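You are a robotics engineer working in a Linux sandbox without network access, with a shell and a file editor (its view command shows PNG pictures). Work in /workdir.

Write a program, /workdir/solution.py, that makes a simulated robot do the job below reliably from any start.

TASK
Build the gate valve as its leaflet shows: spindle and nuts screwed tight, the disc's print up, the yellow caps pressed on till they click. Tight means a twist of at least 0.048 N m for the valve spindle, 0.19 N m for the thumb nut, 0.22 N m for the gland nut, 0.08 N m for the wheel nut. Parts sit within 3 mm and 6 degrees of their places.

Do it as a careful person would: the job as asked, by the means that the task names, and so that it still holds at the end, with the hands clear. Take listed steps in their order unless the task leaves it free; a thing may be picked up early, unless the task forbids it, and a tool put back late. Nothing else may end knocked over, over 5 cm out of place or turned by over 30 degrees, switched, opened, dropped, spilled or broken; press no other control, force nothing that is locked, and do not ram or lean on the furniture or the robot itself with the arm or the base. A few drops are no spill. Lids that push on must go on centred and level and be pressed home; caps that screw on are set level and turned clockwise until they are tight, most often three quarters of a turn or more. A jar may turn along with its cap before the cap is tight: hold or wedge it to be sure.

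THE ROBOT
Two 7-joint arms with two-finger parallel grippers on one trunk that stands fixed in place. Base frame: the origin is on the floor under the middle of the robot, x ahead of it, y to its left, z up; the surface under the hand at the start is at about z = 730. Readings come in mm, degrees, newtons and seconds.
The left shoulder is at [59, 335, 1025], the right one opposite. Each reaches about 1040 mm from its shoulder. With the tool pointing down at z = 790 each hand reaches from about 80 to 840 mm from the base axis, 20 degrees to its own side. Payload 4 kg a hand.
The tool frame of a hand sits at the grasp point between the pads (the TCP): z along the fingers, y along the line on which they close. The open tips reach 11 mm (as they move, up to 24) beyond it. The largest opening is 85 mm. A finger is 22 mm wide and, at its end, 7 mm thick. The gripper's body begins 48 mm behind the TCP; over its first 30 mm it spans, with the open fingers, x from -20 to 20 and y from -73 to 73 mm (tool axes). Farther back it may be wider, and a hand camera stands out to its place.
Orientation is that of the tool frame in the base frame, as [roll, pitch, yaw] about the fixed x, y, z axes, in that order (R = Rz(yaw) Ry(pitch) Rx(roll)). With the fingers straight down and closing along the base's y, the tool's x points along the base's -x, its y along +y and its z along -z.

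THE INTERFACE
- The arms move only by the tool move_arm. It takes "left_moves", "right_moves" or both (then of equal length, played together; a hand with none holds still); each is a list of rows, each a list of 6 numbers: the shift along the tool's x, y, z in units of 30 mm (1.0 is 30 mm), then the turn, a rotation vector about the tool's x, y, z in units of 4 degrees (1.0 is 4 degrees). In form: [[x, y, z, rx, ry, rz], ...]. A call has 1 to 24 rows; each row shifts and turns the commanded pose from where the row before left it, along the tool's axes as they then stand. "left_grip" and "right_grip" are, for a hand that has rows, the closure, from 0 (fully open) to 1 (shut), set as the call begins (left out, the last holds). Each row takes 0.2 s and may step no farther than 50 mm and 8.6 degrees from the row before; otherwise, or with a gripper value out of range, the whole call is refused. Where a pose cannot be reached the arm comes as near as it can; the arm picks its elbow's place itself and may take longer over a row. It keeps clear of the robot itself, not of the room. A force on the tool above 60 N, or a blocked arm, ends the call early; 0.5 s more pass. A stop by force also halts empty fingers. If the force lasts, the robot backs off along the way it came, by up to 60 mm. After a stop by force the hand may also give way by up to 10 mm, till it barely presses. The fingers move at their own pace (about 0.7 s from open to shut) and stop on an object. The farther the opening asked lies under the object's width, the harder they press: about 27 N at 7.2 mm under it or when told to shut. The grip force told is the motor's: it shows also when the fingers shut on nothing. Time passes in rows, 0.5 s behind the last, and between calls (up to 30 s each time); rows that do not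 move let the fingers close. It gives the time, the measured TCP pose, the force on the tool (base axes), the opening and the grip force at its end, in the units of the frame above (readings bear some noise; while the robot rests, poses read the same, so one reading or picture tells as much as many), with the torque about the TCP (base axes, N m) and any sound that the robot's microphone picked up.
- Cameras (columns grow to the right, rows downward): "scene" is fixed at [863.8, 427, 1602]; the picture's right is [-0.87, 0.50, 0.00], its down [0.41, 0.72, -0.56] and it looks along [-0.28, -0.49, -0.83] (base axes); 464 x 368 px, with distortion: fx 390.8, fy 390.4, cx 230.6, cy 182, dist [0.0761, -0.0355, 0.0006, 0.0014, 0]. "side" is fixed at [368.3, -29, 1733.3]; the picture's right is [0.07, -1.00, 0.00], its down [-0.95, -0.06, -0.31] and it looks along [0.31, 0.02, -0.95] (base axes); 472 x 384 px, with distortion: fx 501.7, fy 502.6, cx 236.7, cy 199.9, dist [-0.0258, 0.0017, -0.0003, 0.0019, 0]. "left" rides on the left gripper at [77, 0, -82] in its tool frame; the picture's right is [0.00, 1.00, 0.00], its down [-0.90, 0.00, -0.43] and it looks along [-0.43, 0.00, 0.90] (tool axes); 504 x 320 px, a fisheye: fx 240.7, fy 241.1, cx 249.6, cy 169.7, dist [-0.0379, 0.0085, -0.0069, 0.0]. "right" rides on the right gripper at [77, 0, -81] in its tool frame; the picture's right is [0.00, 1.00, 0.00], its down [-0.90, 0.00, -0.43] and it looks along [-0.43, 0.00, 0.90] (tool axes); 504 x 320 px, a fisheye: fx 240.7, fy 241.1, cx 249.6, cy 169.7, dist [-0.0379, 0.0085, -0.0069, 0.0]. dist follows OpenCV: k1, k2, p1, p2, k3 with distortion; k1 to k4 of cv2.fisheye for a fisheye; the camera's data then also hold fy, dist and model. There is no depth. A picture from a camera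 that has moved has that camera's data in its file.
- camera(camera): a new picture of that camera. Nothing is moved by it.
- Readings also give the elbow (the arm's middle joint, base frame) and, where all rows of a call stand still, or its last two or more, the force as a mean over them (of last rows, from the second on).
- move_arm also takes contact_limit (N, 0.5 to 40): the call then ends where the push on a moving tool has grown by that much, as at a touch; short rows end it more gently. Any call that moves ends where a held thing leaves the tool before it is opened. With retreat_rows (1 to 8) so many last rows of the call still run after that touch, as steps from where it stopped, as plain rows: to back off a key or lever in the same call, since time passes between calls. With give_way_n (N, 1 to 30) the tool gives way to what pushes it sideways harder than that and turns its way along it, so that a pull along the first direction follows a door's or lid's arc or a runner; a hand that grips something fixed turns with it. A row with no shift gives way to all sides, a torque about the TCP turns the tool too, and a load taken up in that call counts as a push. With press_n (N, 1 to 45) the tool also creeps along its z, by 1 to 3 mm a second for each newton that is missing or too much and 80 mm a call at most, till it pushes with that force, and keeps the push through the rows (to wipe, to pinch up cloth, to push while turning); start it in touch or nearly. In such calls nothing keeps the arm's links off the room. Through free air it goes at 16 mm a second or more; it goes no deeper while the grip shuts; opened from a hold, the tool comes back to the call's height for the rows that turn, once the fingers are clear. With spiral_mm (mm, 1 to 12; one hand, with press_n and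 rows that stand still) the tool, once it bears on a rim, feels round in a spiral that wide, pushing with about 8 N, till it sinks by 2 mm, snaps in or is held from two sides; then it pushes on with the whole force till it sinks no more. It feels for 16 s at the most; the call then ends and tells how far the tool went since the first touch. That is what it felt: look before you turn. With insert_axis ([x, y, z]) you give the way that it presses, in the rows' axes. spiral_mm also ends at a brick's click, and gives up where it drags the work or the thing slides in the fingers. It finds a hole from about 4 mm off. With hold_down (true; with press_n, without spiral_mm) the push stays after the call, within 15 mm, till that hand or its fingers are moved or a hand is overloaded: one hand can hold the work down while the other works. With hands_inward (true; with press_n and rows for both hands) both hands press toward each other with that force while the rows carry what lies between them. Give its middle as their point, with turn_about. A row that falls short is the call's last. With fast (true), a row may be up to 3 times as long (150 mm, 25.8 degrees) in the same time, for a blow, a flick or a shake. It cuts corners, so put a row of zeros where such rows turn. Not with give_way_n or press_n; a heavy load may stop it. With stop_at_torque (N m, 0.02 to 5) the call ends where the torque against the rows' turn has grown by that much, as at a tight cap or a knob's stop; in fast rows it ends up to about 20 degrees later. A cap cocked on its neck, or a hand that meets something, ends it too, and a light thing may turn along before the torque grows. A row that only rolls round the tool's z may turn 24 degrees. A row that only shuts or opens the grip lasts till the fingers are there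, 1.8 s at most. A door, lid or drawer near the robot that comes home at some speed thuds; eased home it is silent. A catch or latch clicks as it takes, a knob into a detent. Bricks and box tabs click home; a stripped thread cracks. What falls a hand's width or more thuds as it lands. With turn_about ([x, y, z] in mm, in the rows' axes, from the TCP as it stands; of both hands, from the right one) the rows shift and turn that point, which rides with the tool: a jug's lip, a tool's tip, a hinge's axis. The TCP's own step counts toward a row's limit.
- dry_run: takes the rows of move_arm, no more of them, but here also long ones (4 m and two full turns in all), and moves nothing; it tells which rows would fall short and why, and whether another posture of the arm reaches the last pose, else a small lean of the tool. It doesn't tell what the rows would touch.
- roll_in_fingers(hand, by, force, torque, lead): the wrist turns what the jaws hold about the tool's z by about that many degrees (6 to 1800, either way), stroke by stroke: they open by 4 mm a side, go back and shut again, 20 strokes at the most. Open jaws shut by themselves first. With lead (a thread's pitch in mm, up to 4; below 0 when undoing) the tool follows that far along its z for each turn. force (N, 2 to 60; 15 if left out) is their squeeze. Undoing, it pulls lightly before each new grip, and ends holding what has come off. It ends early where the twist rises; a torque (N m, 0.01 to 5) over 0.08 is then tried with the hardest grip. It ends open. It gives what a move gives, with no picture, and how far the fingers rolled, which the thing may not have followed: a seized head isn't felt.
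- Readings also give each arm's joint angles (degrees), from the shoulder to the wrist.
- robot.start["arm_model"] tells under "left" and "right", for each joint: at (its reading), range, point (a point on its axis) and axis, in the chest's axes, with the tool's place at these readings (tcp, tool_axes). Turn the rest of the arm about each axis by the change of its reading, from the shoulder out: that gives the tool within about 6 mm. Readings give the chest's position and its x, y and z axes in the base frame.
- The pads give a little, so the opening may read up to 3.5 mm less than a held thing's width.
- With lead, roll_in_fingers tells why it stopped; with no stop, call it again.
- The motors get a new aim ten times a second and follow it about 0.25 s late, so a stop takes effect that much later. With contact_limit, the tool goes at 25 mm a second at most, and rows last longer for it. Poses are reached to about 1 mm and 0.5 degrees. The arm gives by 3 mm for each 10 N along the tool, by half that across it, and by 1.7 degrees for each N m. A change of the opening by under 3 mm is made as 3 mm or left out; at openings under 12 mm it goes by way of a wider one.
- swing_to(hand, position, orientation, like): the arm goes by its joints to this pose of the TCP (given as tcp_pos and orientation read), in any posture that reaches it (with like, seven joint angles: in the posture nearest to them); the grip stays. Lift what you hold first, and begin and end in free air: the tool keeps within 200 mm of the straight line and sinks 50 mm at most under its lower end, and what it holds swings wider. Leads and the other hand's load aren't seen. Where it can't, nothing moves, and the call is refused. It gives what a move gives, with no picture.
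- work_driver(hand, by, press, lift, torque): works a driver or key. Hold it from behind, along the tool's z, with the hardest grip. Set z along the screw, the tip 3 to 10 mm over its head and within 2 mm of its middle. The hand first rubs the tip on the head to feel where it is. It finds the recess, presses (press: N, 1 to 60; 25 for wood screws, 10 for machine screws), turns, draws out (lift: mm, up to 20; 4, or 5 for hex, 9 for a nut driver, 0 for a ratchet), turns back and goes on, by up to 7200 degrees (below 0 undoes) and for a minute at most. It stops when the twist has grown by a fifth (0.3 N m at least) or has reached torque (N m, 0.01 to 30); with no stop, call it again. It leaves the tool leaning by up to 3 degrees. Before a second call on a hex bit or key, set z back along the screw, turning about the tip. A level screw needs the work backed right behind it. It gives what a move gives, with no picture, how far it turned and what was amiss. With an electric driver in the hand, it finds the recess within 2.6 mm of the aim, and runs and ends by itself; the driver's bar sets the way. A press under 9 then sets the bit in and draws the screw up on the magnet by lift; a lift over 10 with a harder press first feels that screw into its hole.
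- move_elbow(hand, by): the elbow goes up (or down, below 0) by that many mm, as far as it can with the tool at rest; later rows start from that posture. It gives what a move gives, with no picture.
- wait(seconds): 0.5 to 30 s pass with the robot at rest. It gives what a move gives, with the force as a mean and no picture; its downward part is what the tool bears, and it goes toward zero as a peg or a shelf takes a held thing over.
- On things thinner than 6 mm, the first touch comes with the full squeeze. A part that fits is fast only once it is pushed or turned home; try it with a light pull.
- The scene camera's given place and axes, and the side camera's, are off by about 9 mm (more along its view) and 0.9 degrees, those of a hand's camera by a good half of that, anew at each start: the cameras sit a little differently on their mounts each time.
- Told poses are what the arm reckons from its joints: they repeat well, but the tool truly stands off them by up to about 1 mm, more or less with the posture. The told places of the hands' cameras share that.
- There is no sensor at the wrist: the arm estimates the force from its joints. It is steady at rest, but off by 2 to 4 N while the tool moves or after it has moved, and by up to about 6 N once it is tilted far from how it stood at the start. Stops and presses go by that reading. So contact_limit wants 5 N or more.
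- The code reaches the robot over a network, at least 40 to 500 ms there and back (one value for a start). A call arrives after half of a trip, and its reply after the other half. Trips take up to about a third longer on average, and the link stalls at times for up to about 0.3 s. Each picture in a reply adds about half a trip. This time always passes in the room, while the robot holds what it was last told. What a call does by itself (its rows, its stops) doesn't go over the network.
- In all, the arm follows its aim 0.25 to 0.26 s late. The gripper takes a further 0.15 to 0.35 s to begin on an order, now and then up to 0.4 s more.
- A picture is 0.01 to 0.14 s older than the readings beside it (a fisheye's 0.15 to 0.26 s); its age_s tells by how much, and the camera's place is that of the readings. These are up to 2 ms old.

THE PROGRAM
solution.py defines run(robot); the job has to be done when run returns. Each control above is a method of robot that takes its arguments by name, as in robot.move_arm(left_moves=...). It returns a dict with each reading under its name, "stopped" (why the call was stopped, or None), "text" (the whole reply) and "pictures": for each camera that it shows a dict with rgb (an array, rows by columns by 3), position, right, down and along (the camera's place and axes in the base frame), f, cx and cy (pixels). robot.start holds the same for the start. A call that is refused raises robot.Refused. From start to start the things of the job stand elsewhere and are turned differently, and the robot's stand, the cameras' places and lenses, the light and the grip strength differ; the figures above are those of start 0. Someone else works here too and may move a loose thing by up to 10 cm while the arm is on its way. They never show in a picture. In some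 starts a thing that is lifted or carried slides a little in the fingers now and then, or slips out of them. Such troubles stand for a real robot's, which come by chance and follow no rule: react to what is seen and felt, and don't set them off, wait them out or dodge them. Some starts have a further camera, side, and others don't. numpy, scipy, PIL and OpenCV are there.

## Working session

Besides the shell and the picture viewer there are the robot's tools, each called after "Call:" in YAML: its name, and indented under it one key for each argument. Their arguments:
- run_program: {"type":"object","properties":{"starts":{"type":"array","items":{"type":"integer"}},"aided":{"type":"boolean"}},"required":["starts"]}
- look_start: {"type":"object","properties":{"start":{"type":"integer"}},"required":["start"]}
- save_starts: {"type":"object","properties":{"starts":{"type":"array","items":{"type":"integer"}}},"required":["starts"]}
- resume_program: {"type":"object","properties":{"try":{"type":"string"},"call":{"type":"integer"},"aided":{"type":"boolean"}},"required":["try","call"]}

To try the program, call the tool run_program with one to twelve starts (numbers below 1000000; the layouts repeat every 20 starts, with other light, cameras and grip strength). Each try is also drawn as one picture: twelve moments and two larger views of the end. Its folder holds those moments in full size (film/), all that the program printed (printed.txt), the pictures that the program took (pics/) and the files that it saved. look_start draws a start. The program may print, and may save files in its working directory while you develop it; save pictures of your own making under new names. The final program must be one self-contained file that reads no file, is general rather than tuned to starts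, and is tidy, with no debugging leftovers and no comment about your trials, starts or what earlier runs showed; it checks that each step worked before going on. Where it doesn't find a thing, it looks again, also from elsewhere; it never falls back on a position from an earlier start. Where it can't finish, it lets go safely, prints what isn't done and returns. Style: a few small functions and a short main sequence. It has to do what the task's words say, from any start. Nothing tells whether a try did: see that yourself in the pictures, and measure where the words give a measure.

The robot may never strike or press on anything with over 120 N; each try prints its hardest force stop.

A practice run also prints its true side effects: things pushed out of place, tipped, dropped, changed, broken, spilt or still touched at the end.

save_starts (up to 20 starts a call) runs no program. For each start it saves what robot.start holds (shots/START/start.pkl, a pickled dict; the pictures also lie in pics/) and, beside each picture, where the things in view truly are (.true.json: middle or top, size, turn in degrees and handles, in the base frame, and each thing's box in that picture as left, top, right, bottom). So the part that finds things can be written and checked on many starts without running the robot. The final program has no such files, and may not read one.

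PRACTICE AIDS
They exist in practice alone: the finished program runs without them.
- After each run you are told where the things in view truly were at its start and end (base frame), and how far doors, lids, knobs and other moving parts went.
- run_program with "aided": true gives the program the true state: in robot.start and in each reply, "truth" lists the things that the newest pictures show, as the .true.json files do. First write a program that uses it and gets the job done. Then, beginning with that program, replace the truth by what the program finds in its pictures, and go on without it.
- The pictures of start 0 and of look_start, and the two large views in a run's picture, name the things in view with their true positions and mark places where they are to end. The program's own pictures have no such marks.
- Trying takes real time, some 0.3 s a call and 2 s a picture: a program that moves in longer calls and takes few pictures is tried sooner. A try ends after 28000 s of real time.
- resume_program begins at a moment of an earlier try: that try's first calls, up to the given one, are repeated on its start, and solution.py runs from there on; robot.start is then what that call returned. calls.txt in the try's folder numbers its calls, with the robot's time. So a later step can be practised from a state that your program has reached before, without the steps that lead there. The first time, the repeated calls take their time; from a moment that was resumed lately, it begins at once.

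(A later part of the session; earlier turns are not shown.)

```bash
cd /workdir; cat src/d_arm.py src/e_find.py
```

```text
# ---------------------------------------------------------------- moving

POSTURE = [30, 35, 10, 90, 0, 20, 0]          # joint angles with the elbow up and the wrist unwound
STILL = [[0.0] * 6]
CRUISE = 985.0                                # a height well over the finished valve
CORNER = 6.7                                  # how far the pads' lowest corner is under the pinch point


def pinch_at(width):
    """The point between the pads, in the tool frame, that holds a part."""
    return np.array([-6.0, 0.0, finger_tip(width) - 4.6])


class Arm:
    """One arm, steered by a point of its tool, with its camera and what it has measured in its own readings."""

    def __init__(self, robot, side, parts):
        self.robot, self.side, self.sign = robot, side, 1 if side == 'left' else -1
        self.read(robot.start)
        self.aim = self.tcp, self.axes
        self.point, self.lean, self.parked = pinch_at(20), LEAN, False
        self.load, self.taken_at = None, 0.0        # the part in the fingers, and the heading at which it was taken
        self.parts, self.tray, self.posts, self.valve = parts, None, [], None
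        self.mount, self.camera_places = np.zeros(6), []
        self.note_camera(robot.start['pictures'][side])

    def read(self, reply):
        self.reply = reply
        self.tcp, self.opening = np.array(reply[self.side + '_tcp_pos']), reply[self.side + '_gripper_width']
        self.axes = Rotation.from_euler('xyz', reply[self.side + '_orientation'], degrees=True).as_matrix()

    @property
    def at(self):
        return self.tcp + self.axes @ self.point

    @property
    def heading(self):
        return np.degrees(np.arctan2(self.axes[0, 1], -self.axes[1, 1]))

    def on_valve(self, y, z):
        return np.r_[(self.valve[:3] + rz(self.valve[3]) @ [0, y, 0])[:2], z, self.valve[3]]

    def rows_to(self, goal, axes=None, pace=45.0, turn_pace=8.4):
        """The rows that take the point straight to the goal, at so many mm and degrees a row."""
        tcp, begin = self.aim
        start, goal = tcp + begin @ self.point, np.array(goal[:3], float)
        turn = np.zeros(3) if axes is None else Rotation.from_matrix(begin.T @ axes).as_rotvec(degrees=True)
        count = int(np.ceil(max(np.linalg.norm(goal - start) / pace, np.linalg.norm(turn) / turn_pace, 1)))
        rows = []
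        for share in np.arange(1, count + 1) / count:
            axes = begin @ Rotation.from_rotvec(turn * share, degrees=True).as_matrix()
            tcp = start + (goal - start) * share - axes @ self.point
            rows.append([*((tcp - self.aim[0]) @ self.aim[1] / 30).tolist(), *(turn / count / 4).tolist()])
            self.aim = tcp, axes
        return rows

    def play(self, rows, opening=None, **how):
        """Plays rows. Tells if a touch ended them."""
        if opening is not None:
            how[self.side + '_grip'] = float(np.clip(1 - opening / 85, 0, 1))
        self.parked, self.heard = False, ''
        for first in range(0, len(rows), 24):
            self.read(self.robot.move_arm(**{self.side + '_moves': rows[first:first + 24]}, **how))
            self.heard += self.reply['text'].partition('heard:')[2]
            if self.reply['stopped']:
                way = self.aim[1] @ rows[-1][:3]
                if 'contact_limit' in how and way.any():        # the aim stays on the rows' line
                    self.aim = self.aim[0] + way * (way @ (self.tcp - self.aim[0])) / (way @ way), self.aim[1]
                else:
                    self.settle(1.0)
                break
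        self.check(may_stop='contact_limit' in how)
        return bool(self.reply['stopped'])

    def settle(self, trust=0.4):
        """Moves the reckoned aim toward the measured pose."""
        tcp, axes = self.aim
        trust = 1.0 if np.linalg.norm(self.tcp - tcp) > 2.5 else trust
        off = Rotation.from_matrix(self.axes @ axes.T).as_rotvec()
        self.aim = tcp + trust * (self.tcp - tcp), Rotation.from_rotvec(trust * off).as_matrix() @ axes

    def check(self, may_stop=False):
        emptied = 'left the tool' in self.reply['text']
        if self.load and (emptied or self.opening < 2):
            lost, self.load = self.load, None
            lost.fell_at = self.at
            raise Slipped(f'the {lost.name} slipped out of the fingers')
        if self.reply['stopped'] and not (may_stop or emptied):
            raise Trouble(f'the {self.side} arm was stopped')

    def move(self, goal, heading=None, pace=45.0, **how):
        return self.play(self.rows_to(goal, None if heading is None else attitude(heading, self.lean), pace), **how)

    def trim(self, goal, heading=None):
        """Takes out the error that a free move to this goal has left."""
        self.settle(0.6)
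        self.move(goal, heading)

    def grip(self, opening):
        if opening > self.opening:
            self.load, self.lean = None, LEAN
        self.play(STILL, opening)

    def lower(self, goal, pace=2.0, contact=9):
        """Goes down to the goal, or till something holds the hand up. Gives the height reached."""
        before = np.inf
        while self.move(goal, pace=pace, contact_limit=contact) and self.at[2] < before - 1:
            before, pace = self.at[2], min(pace, 2.0)
        return self.at[2]

    def swing(self, goal, axes):
        """Goes through free air by the joints, which keeps the wrist from winding up."""
        tcp = np.array(goal, float) - axes @ self.point
        angles = Rotation.from_matrix(axes).as_euler('xyz', degrees=True)
        try:
            self.read(self.robot.swing_to(hand=self.side, position=tcp.tolist(), orientation=angles.tolist(), like=POSTURE))
        except self.robot.Refused:
            self.play(self.rows_to(goal, axes))
            return
        self.aim = (self.tcp, self.axes) if self.reply['stopped'] else (tcp, axes)
        self.check()

    def cross(self, goal, axes, height):
        rows = self.rows_to([*self.at[:2], height]) if self.at[2] < height - 10 else []
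        self.play(rows + self.rows_to([*goal[:2], height], axes))
        self.settle()

    def travel(self, goal, heading, opening=None):
        """Goes up, across over everything, and down to the goal."""
        self.cross(goal, attitude(heading, self.lean), CRUISE)
        self.swing([*goal[:2], CRUISE], attitude(heading, self.lean))
        self.play(self.rows_to(goal) + STILL, opening)
        self.settle()

    def park(self):
        if not self.parked:
            self.travel([520, self.sign * 340, CRUISE], 0)
            self.parked = True

    def note_camera(self, picture):
        """Keeps the median of the camera's told place in the tool frame: its position and its axes."""
        told = [picture['position'] - self.tcp] + [picture[k] for k in ('right', 'down', 'along')]
        self.camera_places.append(np.array(told) @ self.axes)
        place = np.median(self.camera_places, axis=0)
        self.camera_in_tool = place[0], place[1:]

    def look(self):
        picture = self.robot.camera(camera=self.side)['pictures'][self.side]
        self.note_camera(picture)
        return View(picture, self.camera_in_tool, self.opening, self.mount)

    def look_at(self, target, height, heading, lean):
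        """A picture with the fingers at that height and the target clear of them."""
        axes = attitude(heading, lean)
        position, camera_axes = self.camera_in_tool
        sight, lens = axes @ (camera_axes[2] - 0.15 * camera_axes[1]), axes @ (position - self.point)
        goal = np.array(target[:3]) - lens + sight * (height + lens[2] - target[2]) / sight[2]
        self.cross(goal, axes, max(height, SPINDLE_TOP + 21))
        self.play(self.rows_to(goal) + STILL)
        return self.look()


# ---------------------------------------------------------------- finding things

def tray_outline(arm):
    low = [placed(p.outline, (*p.slot, 0)) for p in arm.parts if p.slot and p.height < 30]
    return np.vstack([TRAY_RIMS[arm.side], *low])


def calibrate(arm, views, tray, valve):
    """Fits the camera's error on its mount, the tray and the valve to all views at once. Tells if they agree."""
    rim = tray_outline(arm)

    def poses(x):
        return tray + [x[6], x[7], 0, x[8]], valve + [x[9], x[10], 0, x[11]]

    def scene(x):
        both = np.vstack([placed(outline, pose) for outline, pose in zip((rim, BODY), poses(x))])
        for view in views:
            view.remount(x[:6])
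        return [(view, both) for view in views]

    best = adjust(scene, np.r_[arm.mount, np.zeros(6)], (12, 8, 5, 3, 2, 1.5, 1.5))
    if min(view.support(outline, least=40) for view, outline in scene(best)) < 0.5:
        return False
    arm.mount, (arm.tray, arm.valve) = best[:6], poses(best)
    return True


def survey(arm):
    """Finds this side's tray and the valve."""
    side = arm.sign
    arm.grip(50)
    for shift in (0, 40, -40):
        middle = (660 + shift, side * 265, TRAY_TOP, 0)
        views = [arm.look_at(middle, 980, shift / 2, 30)]
        tray = search(views[0], tray_outline(arm), middle, 150, 60)[0]
        views += [arm.look_at(tray, 895, side * 55, 25), arm.look_at(tray, 895, -side * 75, 35)]
        views.append(arm.look_at((740 + shift / 2, -20, TABLE + 40), 895, -side * 80, 45))
        views.append(arm.look_at((740 + shift / 2, -20, TABLE + 40), 895, side * 15, 30))
        valve = search(views[-1], BODY, (740, -20, TABLE, 0), 80, 15)[0]
        if calibrate(arm, views, tray, valve):
            break
    else:
        raise Trouble(f'the {arm.side} camera did not find its tray and the valve')
    for part in arm.parts:
        if part.slot:
            part.pose = arm.tray + [*rz(arm.tray[3]) @ part.slot, 0]
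            arm.posts += [part.pose] * (part.slot[2] > 0)


def floor_under(arm, pose):
    """The height of what a loose part stands on there. None where the hand cannot get at it."""
    on_tray, on_valve = (abs((pose - base)[:3] @ rz(base[3]))[:2] for base in (arm.tray, arm.valve))
    if (on_tray < TRAY_RIMS[arm.side][:, :2].max(0)).all():
        return TRAY_TOP
    if (on_valve < BODY[:, :2].max(0)).all():
        return PLATE_TOP if on_valve[0] > 25 else None
    return TABLE if 450 < pose[0] < 860 and -220 < arm.sign * pose[1] < 560 else None


def likely_places(arm, part):
    """Yields where a part may be: its last place, then what looks like it where it fell and all over this side."""
    spots = [place[:2] for place in (part.fell_at, part.pose) if place is not None]
    spots += [(600, arm.sign * 75 - 20), arm.tray[:2], (810, arm.sign * 130 - 20), (620, arm.sign * 400), (620, -arm.sign * 90)]
    taken = arm.posts + [p.pose for p in arm.parts if p is not part and p.pose is not None]
    if part.pose is not None:
        yield part.pose
    found = []
    for k, (x, y) in enumerate(spots):
        near_valve = np.hypot(x - arm.valve[0], y - arm.valve[1]) < 110
        arm.grip(60)
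        view = arm.look_at((x, y, TABLE), 945 if near_valve else 885, arm.sign * (10 if k % 2 else -20), 25)
        found += [(view.strength(placed(part.outline, pose)), pose) for z in (TABLE, PLATE_TOP, TRAY_TOP)
                  for pose, _ in candidates(view, part.outline, (x, y, z, 0), 140, part.swing, 15)
                  if floor_under(arm, pose) == z]
        for strength, pose in sorted(found, key=lambda result: -result[0]):
            if strength > (0.52 if k + 1 < len(spots) else 0.4) and all(np.hypot(*(pose - p)[:2]) > 10 for p in taken):
                taken.append(pose)
                yield pose


def square_yaw(view, pose):
    """Of the handwheel's three like yaws, the one along which the sides of its square hole lie."""
    def redder_at_sides(yaw):
        points = placed(arc(4.6, 9, start=-22.5, end=337.5, count=8), [*pose[:3], yaw])
        red, green, _ = view.sample(view.project(points[:, :3])[None])[0].T
        return (red - green)[::2].mean() - (red - green)[1::2].mean()
    return max(pose[3] + np.array([0, 60, 120]), key=redder_at_sides)
```

```bash
cd /workdir; cat src/f_skills.py src/g_steps.py
```

```text
# ---------------------------------------------------------------- handling

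def room(arm, part, pose, heading):
    """How far the open hand keeps from the other things when it takes a part there at this heading."""
    things = [(p.outline, p.pose) for p in arm.parts if p is not part and p.pose is not None]
    things += [(arc(5, 2), post) for post in arm.posts if np.hypot(*(post - pose)[:2]) > 8]
    things += [(TRAY_RIMS[arm.side], arm.tray), (VALVE_HULL, arm.valve)]
    points = np.vstack([placed(*thing)[:, :3] for thing in things])
    ahead, aside, up = ((points - pose[:3] - max(part.grip - CORNER, 0) * UP) @ rz(heading)).T
    gaps = [abs(aside) - part.width / 2 - 15 - 0.3 * up, (0.8 * abs(ahead) - up) / 1.3, ahead - np.where(up < 100, 17, 40)]
    return min(np.max(gaps, axis=0).min(), 5)


def best_grip(arm, part, pose, headings):
    """The way to take a part that leaves the most room: the hand's heading now, and over the valve."""
    if part.keyed:
        ways = [(wrap(pose[3] + h, 180, -30 * arm.sign), h) for h in headings]
        ways.sort(key=lambda way: abs(way[0] + 30 * arm.sign))
    else:
        ways = [(-arm.sign * h, headings[0]) for h in (20, 45, -5, 70, 95, -30)]
    return max(ways, key=lambda way: room(arm, part, pose, way[0]))


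def approach(arm, part, headings):
    """Brings the open hand over a part and sees it from close by."""
    for pose in islice(likely_places(arm, part), 10):
        heading = best_grip(arm, part, pose, headings)[0]
        if room(arm, part, pose, heading) < -10:
            continue
        hover = pose[:3] + UP * max(part.height + 16, 36)
        arm.travel(hover + 45 * UP, heading, part.width + 13)
        arm.lower(hover, 5, 15)
        view = arm.look()
        seen, support = search(view, part.outline, pose, 7, min(part.swing, 10))
        if support > (0.55 if pose is part.pose and part.fell_at is None else 0.7):
            part.pose = np.r_[seen[:3], square_yaw(view, seen) if part.name == 'handwheel' else seen[3]]
            return
    raise Trouble(f'the {part.name} was not found standing within reach')


def fetch(arm, part, headings):
    """Takes a part and steers by its foot from then on. Gives the heading for the valve."""
    arm.point = pinch_at(part.width)
    approach(arm, part, headings)
    arm.taken_at, later = best_grip(arm, part, part.pose, headings)
    grip, floor = part.pose[:3] + UP * part.grip, floor_under(arm, part.pose) or TABLE
    if grip[2] < floor + CORNER - 1:            # lying flat: the pads' corners go right down to the floor
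        grip[2] = floor + CORNER - 0.7
    arm.move([*grip[:2], arm.at[2]], arm.taken_at)
    arm.lower(grip + 5 * UP, 4, 12)
    if arm.lower(grip) > grip[2] + 3:
        raise Trouble(f'the fingers did not get down to the {part.name}')
    arm.grip(0)
    if abs(arm.opening - part.width) > 2:
        part.fell_at = part.pose
        raise Trouble(f'the fingers missed the {part.name}')
    arm.point, arm.load = (part.pose[:3] - arm.tcp) @ arm.axes * [1, 0, 1], part
    arm.move(arm.at + UP * (14 if part.height < 70 else 36), pace=4)
    return later


def tip_over(arm, spot, width, heights, leans):
    """Gives a part on the table a quarter turn about the line between the pads, which keep just clear of the table.
    `heights` are those of the part's middle, and `leans` those of the hand, before and after."""
    ups = [UP @ attitude(0, lean) for lean in leans]
    corners = [(-11 * np.sign(lean), 0, finger_tip(width)) for lean in leans]
    arm.point = sum(up * (up @ corner + height - 0.5) for up, corner, height in zip(ups, corners, heights))
    for arm.lean, height, opening in zip(leans, heights, (0, width + 10)):
        arm.move(spot[:3] + 30 * UP, spot[3])
        arm.trim(spot[:3] + 20 * UP, spot[3])
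        arm.lower(spot[:3] + height * UP)
        arm.grip(opening)
        arm.move(spot[:3] + 30 * UP, pace=8)


def carry(arm, part):
    """Takes the load to the front of the valve, no higher than the parts still standing about demand."""
    height = TRAY_TOP + 15 + max(25, *(p.height * (p is not part) for p in arm.parts))
    front = [arm.valve[0] - 100, arm.valve[1] + 55 * arm.sign, height]
    arm.play(arm.rows_to([*arm.at[:2], height]) + arm.rows_to(front))
    arm.settle()


def see_in_hand(arm, heading, yaw, most_tip=7):
    """Measures how the load sits in the fingers, and leans the hand to level it.
    Corrects the heading that turns it to this yaw."""
    part = arm.load
    if abs(arm.opening - part.width) > 2.2:
        raise Trouble(f'the {part.name} has slid in the fingers')
    if part.name == 'spindle':
        return heading
    view = arm.look()
    expected = np.r_[view.tcp + view.tool_axes @ arm.point, yaw + arm.heading - heading]
    if part.swing == 90:
        pose, tip, support = fit_tipped(view, part, expected)
        arm.lean -= tip
        if support < 0.6 or abs(tip) > most_tip or abs(arm.lean - LEAN) > 8:
            raise Trouble(f'the {part.name} has tipped in the fingers')
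    else:
        pose, support = fit([view], part.outline, expected, 'xy', (3, 2, 1.5))
        if support < 0.6:
            pose, support = search(view, part.outline, expected, 9)
    if support < 0.6:
        return heading
    arm.point = (pose[:3] - view.tcp) @ view.tool_axes
    return heading - (pose - expected)[3]


def probes_for(part):
    """The shifts and turns with which a part that has caught is tried again."""
    def turns(*angles):
        return [(0, 0, sign * angle) for angle in angles for sign in (-1, 1)]
    aside = [(r * np.cos(a), r * np.sin(a), 0) for r in (1.2, 2.4, 4) for a in np.radians(range(0, 360, 60))]
    if part.swing == 90:
        return turns(1, 2) + aside[:6]
    if part.name == 'spindle':
        return aside[:12]
    return turns(2, 4) * part.keyed + aside + turns(*range(7, 47, 3)) * (part.name == 'handwheel')


def feel_down(arm, way, heading):
    """Lowers the load along a way: the gates where it has to find its way in, then its rest.
    Where it catches, it is eased and tried a little aside or turned. Gives the heading with which it went in."""
    def at(z, shift):
        return [np.interp(z, way[::-1, 2], way[::-1, k]) + shift[k] for k in (0, 1)] + [z]

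    def ease_in(z):
        for probe in probes_for(arm.load) + [(0, 0, 0)]:
            arm.move(at(z + 2.5, probe), heading + probe[2])
            arm.trim(at(z + 2.5, probe), heading + probe[2])
            if arm.lower(at(z - 4.5, probe), 1) < z - 3:
                return probe
        raise Stuck(f'the {arm.load.name} does not go on')

    def descend(goal, pace, slack=2.0):
        nonlocal heading, shift
        while (z := arm.lower(at(goal, shift), pace)) > goal + slack:
            shift = ease_in(z)
            heading += shift[2]

    arm.travel(way[0, :3] + 8 * UP, heading)
    for gate in way[:-1, 2]:
        shift = (0, 0)
        if arm.at[2] > gate + 12:
            descend(gate + 3, 3)
        heading = see_in_hand(arm, heading, way[0, 3])
        arm.move(at(gate + 3, shift), heading)
        arm.trim(at(gate + 3, shift), heading)
        descend(gate - 5, 1)
    drop = way[-2, 2] - way[-1, 2]
    with suppress(Slipped):                   # from here it can only fall into its place
        descend(way[-1, 2] - 2, 3 if drop > 25 else 1.5, 2 + min(drop / 2, 5))
    return heading


def put_back(arm):
    """Frees the hand, setting what it holds down where it came from."""
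    part = arm.load
    if part:
        with suppress(Slipped):
            arm.move([*arm.at[:2], max(arm.at[2], SPINDLE_TOP + 10)], pace=5)
            arm.travel(part.pose[:3] + 40 * UP, arm.taken_at)
            arm.lower(part.pose[:3] - UP)
    arm.grip(min(max(arm.opening, 10) + 12, 85))
    arm.point = pinch_at(arm.opening)
    arm.move([*arm.at[:2], CRUISE])


def touch(arm, at, heading, gap=13, force=9):
    """Sets the fingertips down on a face, either side of the rod through it. Gives the height where they stop."""
    arm.point = np.array([-11, 0, finger_tip(gap)])
    arm.move(at[:3] + 12 * UP, heading)
    arm.trim(at[:3] + 12 * UP, heading)
    arm.grip(gap)
    height = arm.lower(at[:3] - UP * (1 + force / 4), 1, force)
    arm.move(arm.at + 12 * UP)
    return height


def right_spindle(arm):
    """Stands the spindle upright, which may lean while the bonnet is off, by pinching it from two sides."""
    centre = arm.on_valve(0, 897)
    arm.point = pinch_at(10)
    arm.travel(centre, -90, 45)
    for heading in (-90, 0):
        arm.move(centre, heading)
        arm.grip(0)
        if abs(arm.opening - 10) > 2.5:
            raise Trouble('the spindle is not felt in its place')
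        arm.grip(36)


def stroke(arm, part, centre, sweep, sink=0.0, slow=False):
    """Grips a part, turns it clockwise about its upright axis, lets go and turns back. Tells if the grip held
    for the stroke's first half: in its second the pads may ride off a nut that is tight."""
    pause, below = STILL * (4 if slow else 2), centre - sink * UP
    rows = arm.rows_to(centre, attitude(sweep[0])) + pause
    rows += arm.rows_to(below, attitude(sweep[1]), turn_pace=2.5 if slow else 15)
    arm.play(rows[:24], 0, fast=not slow)
    held = abs(arm.opening - part.width) < 2.5
    if rows[24:]:
        arm.play(rows[24:], 0)
    arm.play(pause + arm.rows_to(below, attitude(sweep[0]), turn_pace=21.5) + STILL, part.width + 9, fast=True)
    arm.settle(0.7)
    return held
# ---------------------------------------------------------------- the steps

@dataclass
class Step:
    """A part's way onto the valve, in heights of its foot: it finds its way in at each of its `gates`, is lowered
    to `rest` and ends at `seat`."""
    side: str
    name: str
    fasten: callable
    y: float                                  # along the valve, from the spindle
    gates: tuple
    rest: float
    seat: float
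    headings: tuple                           # of the hand
    guide: tuple                              # what shows its place: the outline, its foot's height, its play in yaw
    thread: tuple = None                      # pitch, turning hand, its headings from and to, slow strokes


def see_place(arm, step, heading, outline, foot, swing=0):
    """Looks down on a step's place with the hand as it will work there. Gives the view and the outline's pose."""
    for above in (10, 30):
        arm.travel(arm.on_valve(step.y, max(step.gates[-1], STUD_TOP) + above), heading, 45)
        view = arm.look()
        pose, support = search(view, outline, arm.on_valve(step.y, foot), 4, swing)
        if support > 0.4:
            return view, fit([view], BODY, pose, 'xyzw')[0] if outline is BODY else pose
    raise Trouble(f'the place for the {step.name} is not as it should be')


def take_aim(arm, step, heading):
    """Gives a part's way onto the valve: by what lies there, and by the end of the rod where that shows."""
    view, centre = see_place(arm, step, heading, *step.guide)
    way = np.array([[*centre[:2], z, centre[3]] for z in (*step.gates, step.rest)])
    if step.y:
        end, contrast = bright_spot(view, way[0], 3.0, 2.5)
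        if contrast > 25:
            way[:, :2] = end[:2]
    elif step.gates[0] == SPINDLE_TOP:
        if step.gates[-1] < SPINDLE_TOP:
            arm.play(arm.rows_to(way[0, :3] + 10 * UP) + STILL)
            view = arm.look()
        end, contrast = bright_spot(view, way[0], 1.9, 2.5 if step.seat > STUD_TOP else 8)
        if contrast > 30:
            way[way[:, 2] > 890, :2] = end[:2]
    return way


def put_on(arm, part, step):
    """Fetches a part and lowers it to its rest, still held. Gives the place of its axis."""
    if part.name in ('thrust washer', 'bonnet'):
        right_spindle(arm)
    arm.point = pinch_at(part.width)
    ways = {heading: take_aim(arm, step, heading) for heading in step.headings}
    heading = fetch(arm, part, step.headings)
    way = ways[heading]
    if part.name == 'wedge':                  # it leans in its tray, and so in the fingers
        way[:, 0] -= 2.3, 0.5
    carry(arm, part)
    heading = see_in_hand(arm, heading + way[0, 3] * part.keyed, way[0, 3])
    try:
        heading = feel_down(arm, way, heading)
    except Stuck:
        if part.name != 'spindle':            # the spindle is then in the wedge already, having slid down in the fingers
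            raise
    if part.name == 'gasket' and arm.load:    # it tips where a stud has missed its hole
        see_in_hand(arm, heading, way[0, 3], most_tip=4)
    arm.parts.remove(part)
    return arm.valve if part.name == 'spindle' else way[-1]


def let_go(arm, part):
    arm.grip(part.width + 12)
    arm.point = pinch_at(part.width)


def check_seat(arm, part, step):
    """Sees from above that a part lies on its seat."""
    seat = arm.on_valve(step.y, step.seat)
    for above, aside in ((12, 0), (40, -20)):
        height = max(step.gates[0], step.seat + part.height, STUD_TOP) + above
        arm.play(arm.rows_to([*arm.at[:2], height]) + arm.rows_to([seat[0] + aside, seat[1], height]))
        if search(arm.look(), part.outline, seat, 3, min(part.swing, 30))[1] > (0.55 if part.swing == 90 else 0.35):
            return
    raise Trouble(f'the {part.name} is not seen on its seat')


def lay(arms, part, step, axis):
    let_go(arms[step.side], part)
    check_seat(arms[step.side], part, step)


def pack(arms, part, step, axis):
    """Lets a ring drop into the bonnet's neck, and pushes it in if it has stuck at the rim."""
    arm = arms[step.side]
    let_go(arm, part)
    if all(touch(arm, np.r_[axis[:2], NECK_TOP], heading, force=12) > NECK_TOP + 3 for heading in (-27, -90, 0, -60)):
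        raise Trouble(f'the {part.name} sticks out of the neck')


def snap(arms, part, step, axis):
    """Presses a cap on till it clicks."""
    arm = arms[step.side]
    clicked = False
    for _ in range(5):
        arm.move(np.r_[axis[:2], (arm.aim[0] + arm.aim[1] @ arm.point)[2] - 3], pace=0.5)
        if clicked := bool(arm.heard):
            break
    let_go(arm, part)
    top = touch(arm, np.r_[axis[:2], step.seat + part.height], arm.heading, 0, 9 if clicked else 25)
    if not clicked and top > step.seat + part.height + 1:
        print(f'the {part.name} did not click')
    arm.grip(30)
    arm.point = pinch_at(part.width)
    check_seat(arm, part, step)


def screw(arms, part, step, axis):
    """Turns a part down its thread, feels that it is down, and tightens it till the pads slip."""
    arm = arms[step.side]
    pitch, side, sweep, slow = step.thread
    if side == step.side:
        arm.move(arm.at - 0.3 * UP, sweep[1])
    let_go(arm, part)
    if side != step.side:
        arm.park()
        arm = arms[side]
        arm.point = pinch_at(part.width)
        axis = see_place(arm, step, np.mean(sweep), part.outline, step.rest)[1]
        arm.grip(part.width + 9)
    foot, sink = step.rest, pitch * (sweep[0] - sweep[1]) / 360
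    face = step.seat + (28 if part.name == 'spindle' else part.height)
    for _ in range(3):
        arm.move([*axis[:2], arm.at[2]], sweep[0])
        arm.move([*axis[:2], foot + part.grip], pace=10)
        arm.trim([*axis[:2], foot + part.grip], sweep[0])
        for _ in range(int((foot - step.seat) / sink - 0.5)):
            stroke(arm, part, np.r_[axis[:2], foot + part.grip], sweep, min(sink, foot - step.seat))
            foot = max(foot - sink, step.seat)
        foot += touch(arm, np.r_[axis[:2], face], np.mean(sweep)) - face
        arm.grip(part.width + 9)
        arm.point = pinch_at(part.width)
        if foot < step.seat + 2:
            break
    else:
        raise Trouble(f'the {part.name} does not go down its thread')
    centre = np.r_[axis[:2], step.seat + part.grip]
    arm.move([*axis[:2], max(arm.at[2], centre[2])], sweep[0])
    arm.move(centre, pace=10)
    arm.trim(centre, sweep[0])
    for _ in range(slow + 3):
        slow -= stroke(arm, part, centre, sweep, slow=True)
        if not slow:
            return
    raise Trouble(f'the fingers keep losing the {part.name}')


ON_STUD, ON_SPINDLE = (STUD_TOP,), (SPINDLE_TOP,)
LEAFLET = [
    Step('left', 'wedge', lay, 0, (807,), 750, 750, (-27,), (BODY, TABLE)),
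    Step('left', 'spindle', screw, 0, (824,), 814, 806, (0,), (WEDGE, 750), (2.0, 'left', (25, -80), 3)),
    Step('left', 'gasket', lay, 0, ON_STUD, 838, 807.5, (-90,), (BODY, TABLE)),
    Step('left', 'thrust washer', lay, 0, ON_SPINDLE, 860, 834, (-27,), (GASKET, 807.5)),
    Step('left', 'bonnet', lay, 0, (SPINDLE_TOP, 897.5, STUD_TOP), 810.5, 810.5, (-27,), (GASKET, 807.5)),
    Step('right', 'washer 1', lay, STUD_Y, ON_STUD, 830, 820, (-18,), (placed(FLANGE, (0, -STUD_Y, 0, 0)), 810.5)),
    Step('right', 'washer 2', lay, -STUD_Y, ON_STUD, 830, 820, (45,), (placed(FLANGE, (0, STUD_Y, 0, 0)), 810.5)),
    Step('right', 'thumb nut 1', screw, STUD_Y, ON_STUD, 829.5, 822, (-18,), (arc(8.8, 2), 820), (1.25, 'left', (-8, -93), 7)),
    Step('right', 'thumb nut 2', screw, -STUD_Y, ON_STUD, 829.5, 822, (90,), (arc(8.8, 2), 820), (1.25, 'right', (90, 8), 7)),
    Step('right', 'cap 1', snap, STUD_Y, ON_STUD, 840, 838.5, (-18,), (THUMB_NUT, 822)),
    Step('right', 'cap 2', snap, -STUD_Y, ON_STUD, 840, 838.5, (45,), (THUMB_NUT, 822)),
    *[Step('left', f'packing ring {k}', pack, 0, ON_SPINDLE, 879.5, 846 + 6 * k, (-27,), (NECK, 810.5)) for k in (1, 2, 3)],
    Step('right', 'gland', lay, 0, ON_SPINDLE, 870, 869.5, (20,), (NECK, 810.5)),
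    Step('right', 'gland nut', screw, 0, ON_SPINDLE, 872.5, 866.5, (90,), (GLAND, 869.5), (1.5, 'right', (90, -15), 5)),
    Step('right', 'handwheel', lay, 0, ON_SPINDLE, 899.7, 899.7, (30, 90), (GLAND_NUT, 866.5)),
    Step('right', 'disc', lay, 0, ON_SPINDLE, 915.5, 909, (20,), (WHEEL, 900, 30)),
    Step('right', 'wheel nut', screw, 0, ON_SPINDLE, 917, 911, (90,), (DISC, 909), (1.0, 'right', (90, -15), 6))]


def do(arms, step):
    """One step of the leaflet, begun afresh where it fails."""
    arm = arms[step.side]
    part = next(p for p in arm.parts if p.name == step.name)
    for other in arms.values():
        if other is not arm:
            other.park()
    for attempts_left in reversed(range(6)):
        try:
            axis = put_on(arm, part, step)
            break
        except Trouble as trouble:
            print(f'{trouble}; trying again' if attempts_left else trouble)
            put_back(arm)
    else:
        raise Trouble(f'the {part.name} could not be put on')
    step.fasten(arms, part, step, axis)


def run(robot):
    arms = {side: Arm(robot, side, parts) for side, parts in make_kit().items()}
    to_do = list(LEAFLET)
    try:
        for side in ('right', 'left'):
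            for arm in arms.values():
                arm.park()
            survey(arms[side])
        while to_do:
            do(arms, to_do[0])
            to_do.pop(0)
    except (Trouble, robot.Refused) as trouble:
        print(f'Stopped: {trouble}. Not done: {", ".join(step.name for step in to_do)}.')
    for arm in arms.values():
        if not arm.parked:
            with suppress(Trouble, robot.Refused):
                put_back(arm)
                arm.park()
```

```bash
cd /workdir; cat tools/exp_tip.py; echo ------; cat tools/forms.py; echo ------; cat tools/harness.py; echo ------; cat tools/dev.py | head -80; nproc
```

```text
import sys; sys.path.insert(0,'/workdir/tools')
import dev,harness,pickle,traceback,os,numpy as np
from drop1 import NAMES
def ticket(tag):
    for k in range(100):
        try: os.mkdir(f'/tmp/ticket_{tag}_{k}'); return k
        except FileExistsError: pass
def setup(robot):
    m=dev.load(); robot=dev.Spy(robot); say=harness.instrument(m,robot)
    kit=m.make_kit(); arms={side:m.Arm(robot,side,parts) for side,parts in kit.items()}
    for a in arms.values(): a.park()
    A=arms['right']; m.survey(A)
    b=kit['left'][-1]; b.fell_at=np.array([600,30,730]); m.fetch(A,b,(0,)); A.travel([600,-470,750],30); A.lower([600,-470,729],4); A.grip(45); A.point=m.pinch_at(20); A.move([*A.at[:2],900])
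    return m,robot,say,arms,A
def main(robot):
    name=['thumb nut 1','gland','cap 1','gland nut','wheel nut'][ticket('a')%5]
    m,robot,say,arms,A=setup(robot); part=next(p for p in A.parts if p.name==name); rng=np.random.default_rng(1)
    spot=np.array([560,10,730,20.]); rec=[]
    m.fetch(A,part,(20,)); A.travel(spot[:3]+20*m.UP,20); A.lower(spot[:3]-m.UP); A.grip(part.width+10); A.move(spot[:3]+30*m.UP)
    h=[part.height/2,part.width/2]
    for k,leans in enumerate([(-25,65),(-25,65),(65,-25),(65,-25)]):
        m.tip_over(A,spot,part.width,h,leans); h=h[::-1]
        A.point=m.pinch_at(part.width); A.move(spot[:3]+60*m.UP,20); A.move(spot[:3]+40*m.UP,20); v=A.look()
        t=[t for t in robot.truth if t['name']==NAMES[name.rstrip(' 123')] and t['centre'][1]>-100]
        print(name,k,leans,robot.n,[(q['centre'],q['yaw'],q['tilt']) for q in t]); n2=0
        if k<3:
            n2=A.look_at(spot[:3]+[*rng.uniform(-70,70,2),0],885,20,25).n; A.point=m.pinch_at(part.width); A.move(spot[:3]+130*m.UP,20); A.move(spot[:3]+40*m.UP,20)
        rec.append((name,k,v.n,n2,t)); pickle.dump(rec,open('rec.pkl','wb'))
    print('end',robot.n,robot.t)
------
import sys,glob,pickle,re,time; sys.path.insert(0,'tools')
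import dev,numpy as np
m=dev.load()
def part(name):
    p=next(p for s in m.make_kit().values() for p in s if p.name.startswith(name) and (name!='gland' or p.name=='gland')); p.fell_at=np.zeros(3); return p
def ref(run,name):
    L=open(run+'/trace.txt').read().split('\n')
    k=next(i for i,l in enumerate(L) if f'fetch {name} ' in l); n=int(re.search(r' v(\d+)',L[k-1]).group(1)); pose=np.array([float(x) for x in L[k-2].split('[')[1].strip(']').split()])
    v=dev.view(m,f'{run}/v{n:04d}.pkl'); p=part(name); pose,s=m.search(v,p.outline,pose,7); return v.colour(p.outline,pose)
def close(v,p,pose,c0,tag,reach=7):
    out=[]; ims=[]
    for f in p.forms():
        q,s=m.search(v,f.outline,pose,reach,f.swing); out.append(f"s{s:.2f} t{v.strength(m.placed(f.outline,q)):.2f} c{np.linalg.norm(v.colour(f.outline,q)-c0):.2f}"+(f" y{q[3]:.0f}" if f.swing else ''))
    print(tag,' | '.join(out))
if __name__=='__main__':
  for d in sorted(glob.glob('runs/049_*')):
    for name,k,n,n2,t in pickle.load(open(d+'/rec.pkl','rb')):
        close(dev.view(m,f'{d}/v{n:04d}.pkl'),part(name),np.array([560,10,730,0.]),ref(d,name),f'{name} {k} {t[0]["tilt"] if t else ""}',14)
  for run,name,a,b in(('runs/048_start96','cap 1',570,751),('runs/048_start97','gland',830,1070),('runs/043_start81','thumb nut 2',470,650)):
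    c0=ref(run,name); L=open(run+'/trace.txt').read().split('\n')
    for i,l in enumerate(L):
        if 'search approach' in l and a<int(l.split()[0][1:])<b:
            n=int(re.search(r' v(\d+)',l).group(1)); pose=np.array([float(x) for x in L[i-1].split('[')[1].strip(']').split()])
            close(dev.view(m,f'{run}/v{n:04d}.pkl'),part(name),pose,c0,f'{name} {n} {pose[:3]}')
------
"""runs the sources with logging; RESUME=(run dir, step index) continues from a checkpoint"""
import sys; sys.path.insert(0,'/workdir/tools')
import dev,pickle,traceback,numpy as np,shutil,glob
GO_ON=True; DROP={}; SEED=0
def instrument(m,robot):
    out=open('trace.txt','w',buffering=1)
    def say(*a): print(f'#{robot.n} t{robot.t:.0f}',*a,file=out)
    m.print=lambda *a:(print(f'#{robot.n}',*a),say('PRINT',*a))
    dev.keep(m,robot)
    def wrap(owner,name,show):
        f=getattr(owner,name)
        def g(*a,**k):
            r=f(*a,**k)
            try: s=show(r,*a,**k)
            except Exception as e: s=f'(log error {e})'
            if s: say(name,s)
            return r
        setattr(owner,name,g)
    who=lambda:sys._getframe(3).f_code.co_name
    wrap(m,'search',lambda r,v,o,p,*a:f'{who()} v{v.n} d{r[0]-np.array(p,float)} s{r[1]:.2f}')
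    wrap(m,'fit',lambda r,v,o,p,*a:f'v{v[0].n} d{r[0]-np.array(p,float)} s{r[1]:.2f}' if who() in('see_in_hand','check_level') else '')
    wrap(m,'fit_tipped',lambda r,v,part,p:f'v{v.n} d{r[0]-p} tip{r[1]:.1f} s{r[2]:.2f}')
    wrap(m,'bright_spot',lambda r,v,p,*a:f'v{v.n} d{r[0][:2]-p[:2]} c{r[1]:.0f}')
    places=m.likely_places
    def logged_places(arm,part):
        for pose in places(arm,part): say('place',part.name,pose); yield pose
    m.likely_places=logged_places
    carry=m.carry; rng=np.random.default_rng(int(abs(robot.start['left_tcp_pos'][0])*10)+SEED); done=set()
    def dropping(arm,part):
        if part.name in done or rng.random()>=DROP.get(part.name.rstrip(' 123'),DROP.get('',0)): done.add(part.name); return carry(arm,part)
        done.add(part.name); play=arm.play; got=[]; aim=arm.aim
        arm.play=lambda rows,*a,**k:got.extend(rows); arm.settle=lambda *a:None; carry(arm,part); del arm.play,arm.settle
        k=int(rng.integers(0,len(got)+1)); g={arm.side+'_grip':float(1-min(part.width+12,85)/85)}
        if k: robot.move_arm(**{arm.side+'_moves':got[:k]})
        arm.read(robot.move_arm(**{arm.side+'_moves':(got[k:k+3] or m.STILL)},**g)); arm.settle(1.0); say('DROPPED',part.name,arm.at)
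        arm.move(arm.at+60*m.UP,opening=0)
    m.carry=dropping
    wrap(m,'calibrate',lambda r,a,*x:f'{r} mount{a.mount} tray{a.tray} valve{a.valve}')
    wrap(m,'touch',lambda r,a,at,*x,**k:f'{r-at[2]:+.1f} {a.heard}')
    wrap(m,'fetch',lambda r,a,p,*x:f'{p.name} w{a.opening} h{a.heading:.0f} point{a.point} later{r}')
    wrap(m.Arm,'lower',lambda r,a,g,*x,**k:f'{who()} z{r:.1f} ({r-g[2]:+.1f}) xy{a.at[:2]-np.array(g[:2])} F{np.array(a.reply[a.side+"_force"])}'+(' STOP' if a.reply['stopped'] else '') if who()!='approach' and (who()!='fetch' or a.reply['stopped']) else '')
    look=m.Arm.look
    def spy(arm):
        v=look(arm)
        if robot.truth: pickle.dump(robot.truth,open(f't{robot.n:04d}.pkl','wb'))
        return v
    m.Arm.look=spy
    do=m.do
    def logged(arms,step):
        k=m.LEAFLET.index(step) if step in m.LEAFLET else -1; k=ALL.index(step)
        rs=[a.robot for a in arms.values()]
        for a in arms.values(): a.robot=None; a.reply={q:v for q,v in a.reply.items() if q!='pictures'}
        pickle.dump((robot.n,arms),open(f'ck{k:02d}.pkl','wb'))
        for a in arms.values(): a.robot=robot
        say(f'==== {k} {step.name}')
        try: do(arms,step)
        except m.Trouble as e:
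            if not GO_ON or k<5: raise
            m.print('FAILED',step.name,e)
            for a in arms.values():
                if not a.parked: m.put_back(a)
    ALL=list(m.LEAFLET); m.do=logged
    return say
def main(robot,resume=None,upto=None):
    m=dev.load(); robot=dev.Spy(robot); say=instrument(m,robot)
    open('src.py','w').write(''.join(open(f).read() for f in sorted(glob.glob('/workdir/src/?_*.py'))))
    if upto is not None: m.LEAFLET=m.LEAFLET[:upto]
    try:
        if resume is None: m.run(robot)
        else:
            robot.n,arms=pickle.load(open(f'/workdir/runs/{resume[0]}/ck{resume[1]:02d}.pkl','rb'))
            for a in arms.values(): a.robot=robot
            try:
                for s in m.LEAFLET[resume[1]:]: m.do(arms,s)
            except m.Trouble as e: m.print('Stopped',e)
            for a in arms.values():
                if not a.parked: m.put_back(a); a.park()
    except Exception: traceback.print_exc(file=sys.stdout)
    print(f'end #{robot.n} t{robot.t:.0f}')
------
"""development harness: loads the sources, logs calls, keeps pictures and checkpoints"""
import sys,pickle,time,glob,os,types
import numpy as np
def load():
    m=types.ModuleType('valve'); sys.modules['valve']=m
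    exec(compile(''.join(open(f).read() for f in sorted(glob.glob('/workdir/src/?_*.py'))),'valve.py','exec'),m.__dict__); return m
np.set_printoptions(suppress=True,precision=2,linewidth=170)
def odd(r): return [l[:230] for l in r['text'].split('\n') if l and not l.startswith(('left','right','chest','time','force stops','stops so far'))]
class Spy:
    def __init__(s,robot,n0=0): s.r=robot; s.start=robot.start; s.Refused=robot.Refused; s.n=n0; s.t=robot.start.get('time_s',0); s.log=open('log.txt','w',buffering=1); s.truth=None
    def __getattr__(s,k):
        if k.startswith('__'): raise AttributeError(k)
        f=getattr(s.r,k)
        def call(**a):
            try: r=f(**a)
            except s.Refused as e: s.n+=1; print(s.n,'REFUSED',k,str(e)[:200]); raise
            s.n+=1; s.t=r.get('time_s',s.t)
            if 'truth' in r: s.truth=r['truth']
            h=a.get('hand') or ('left' if 'left_moves' in a else 'right')
            if k!='camera':
                g=lambda q,n=1:' '.join(f'{v:.{n}f}' for v in r[h+'_'+q])
                opt={q:(round(v,2) if isinstance(v,float) else v) for q,v in a.items() if q not in('left_moves','right_moves','hand','position','orientation','like','insert_axis')}
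                print(s.n,f"t{s.t:.1f}",k,h,len(a.get(h+'_moves',[])),opt,'p',g('tcp_pos'),'o',g('orientation'),'F',g('force'),'T',g('torque',2),'w',r[h+'_gripper_width'],'g',r[h+'_gripper_force'],'q',g('joint angles',0),*odd(r),file=s.log)
            else: print(s.n,'camera',a['camera'],file=s.log)
            return r
        return call
def keep(m,robot):
    """saves every view as v###.pkl"""
    look=m.Arm.look
    def spy(arm):
        v=look(arm); v.n=robot.n; pickle.dump(dict(pic=v.lens,cit=arm.camera_in_tool,w=arm.opening,mount=arm.mount,side=arm.side),open(f'v{robot.n:04d}.pkl','wb')); return v
    m.Arm.look=spy
def view(m,path,mount=None):
    d=pickle.load(open(path,'rb')); return m.View(d['pic'],d['cit'],d['w'],d['mount'] if mount is None else mount)
def overlay(v,outs,s=2,at=None,half=60,mask=False,text=None):
    import cv2
    im=v.rgb.astype(np.uint8).copy()
    if mask: im[v.clear==0]=im[v.clear==0]//2+np.array([0,0,90],np.uint8)
    im=cv2.resize(im,None,fx=s,fy=s,interpolation=cv2.INTER_CUBIC)
    for o in outs:
        for u in v.project(o[:,:3]): cv2.circle(im,(int((u[0]+.5)*s),int((u[1]+.5)*s)),1,(0,255,0),-1)
    if at is not None:
        u=v.project(np.array([at[:3]],float))[0]; im=cv2.getRectSubPix(im,(2*half*s,2*half*s),(float((u[0]+.5)*s),float((u[1]+.5)*s)))
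    if text: cv2.putText(im,text,(2,12),0,0.45,(255,0,255),1)
    return im
def save(ims,name='m.png',cols=None):
    from PIL import Image
    cols=cols or len(ims); h=max(i.shape[0] for i in ims); w=max(i.shape[1] for i in ims); W=np.zeros((h*((len(ims)+cols-1)//cols),w*cols,3),np.uint8)
    for k,i in enumerate(ims): W[(k//cols)*h:(k//cols)*h+i.shape[0],(k%cols)*w:(k%cols)*w+i.shape[1]]=i
    Image.fromarray(W).save('/workdir/view/'+name)
def checkpoint(robot,arms,name):
    rs=[a.robot for a in arms]
    for a in arms: a.robot=None; a.reply={k:v for k,v in a.reply.items() if k!='pictures'}
    pickle.dump((robot.n,arms),open(f'ck_{name}.pkl','wb'))
    for a,r in zip(arms,rs): a.robot=r
    print(f'== {name}: call {robot.n} t{robot.t:.0f}')
def restore(robot,path):
    n,arms=pickle.load(open('/workdir/runs/'+path,'rb')); robot.n=n
    for a in arms: a.robot=robot
    return arms
def truth(robot,*names):
    r=robot.camera(camera='scene'); print('   truth',[(t['name'][-8:],*[int(c) for c in t['centre']],int(t['yaw']),t['tilt']) for t in r.get('truth',[]) if t['name'] in names and abs(t['centre'][0]-740)<40 and abs(t['centre'][1]+20)<90])
def st(A,tag):
    print(f"{tag} #{A.robot.n} t{A.robot.t:.0f} at{A.at} F{A.force} T{A.torque} w{A.opening}",*odd(A.reply))
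2
```

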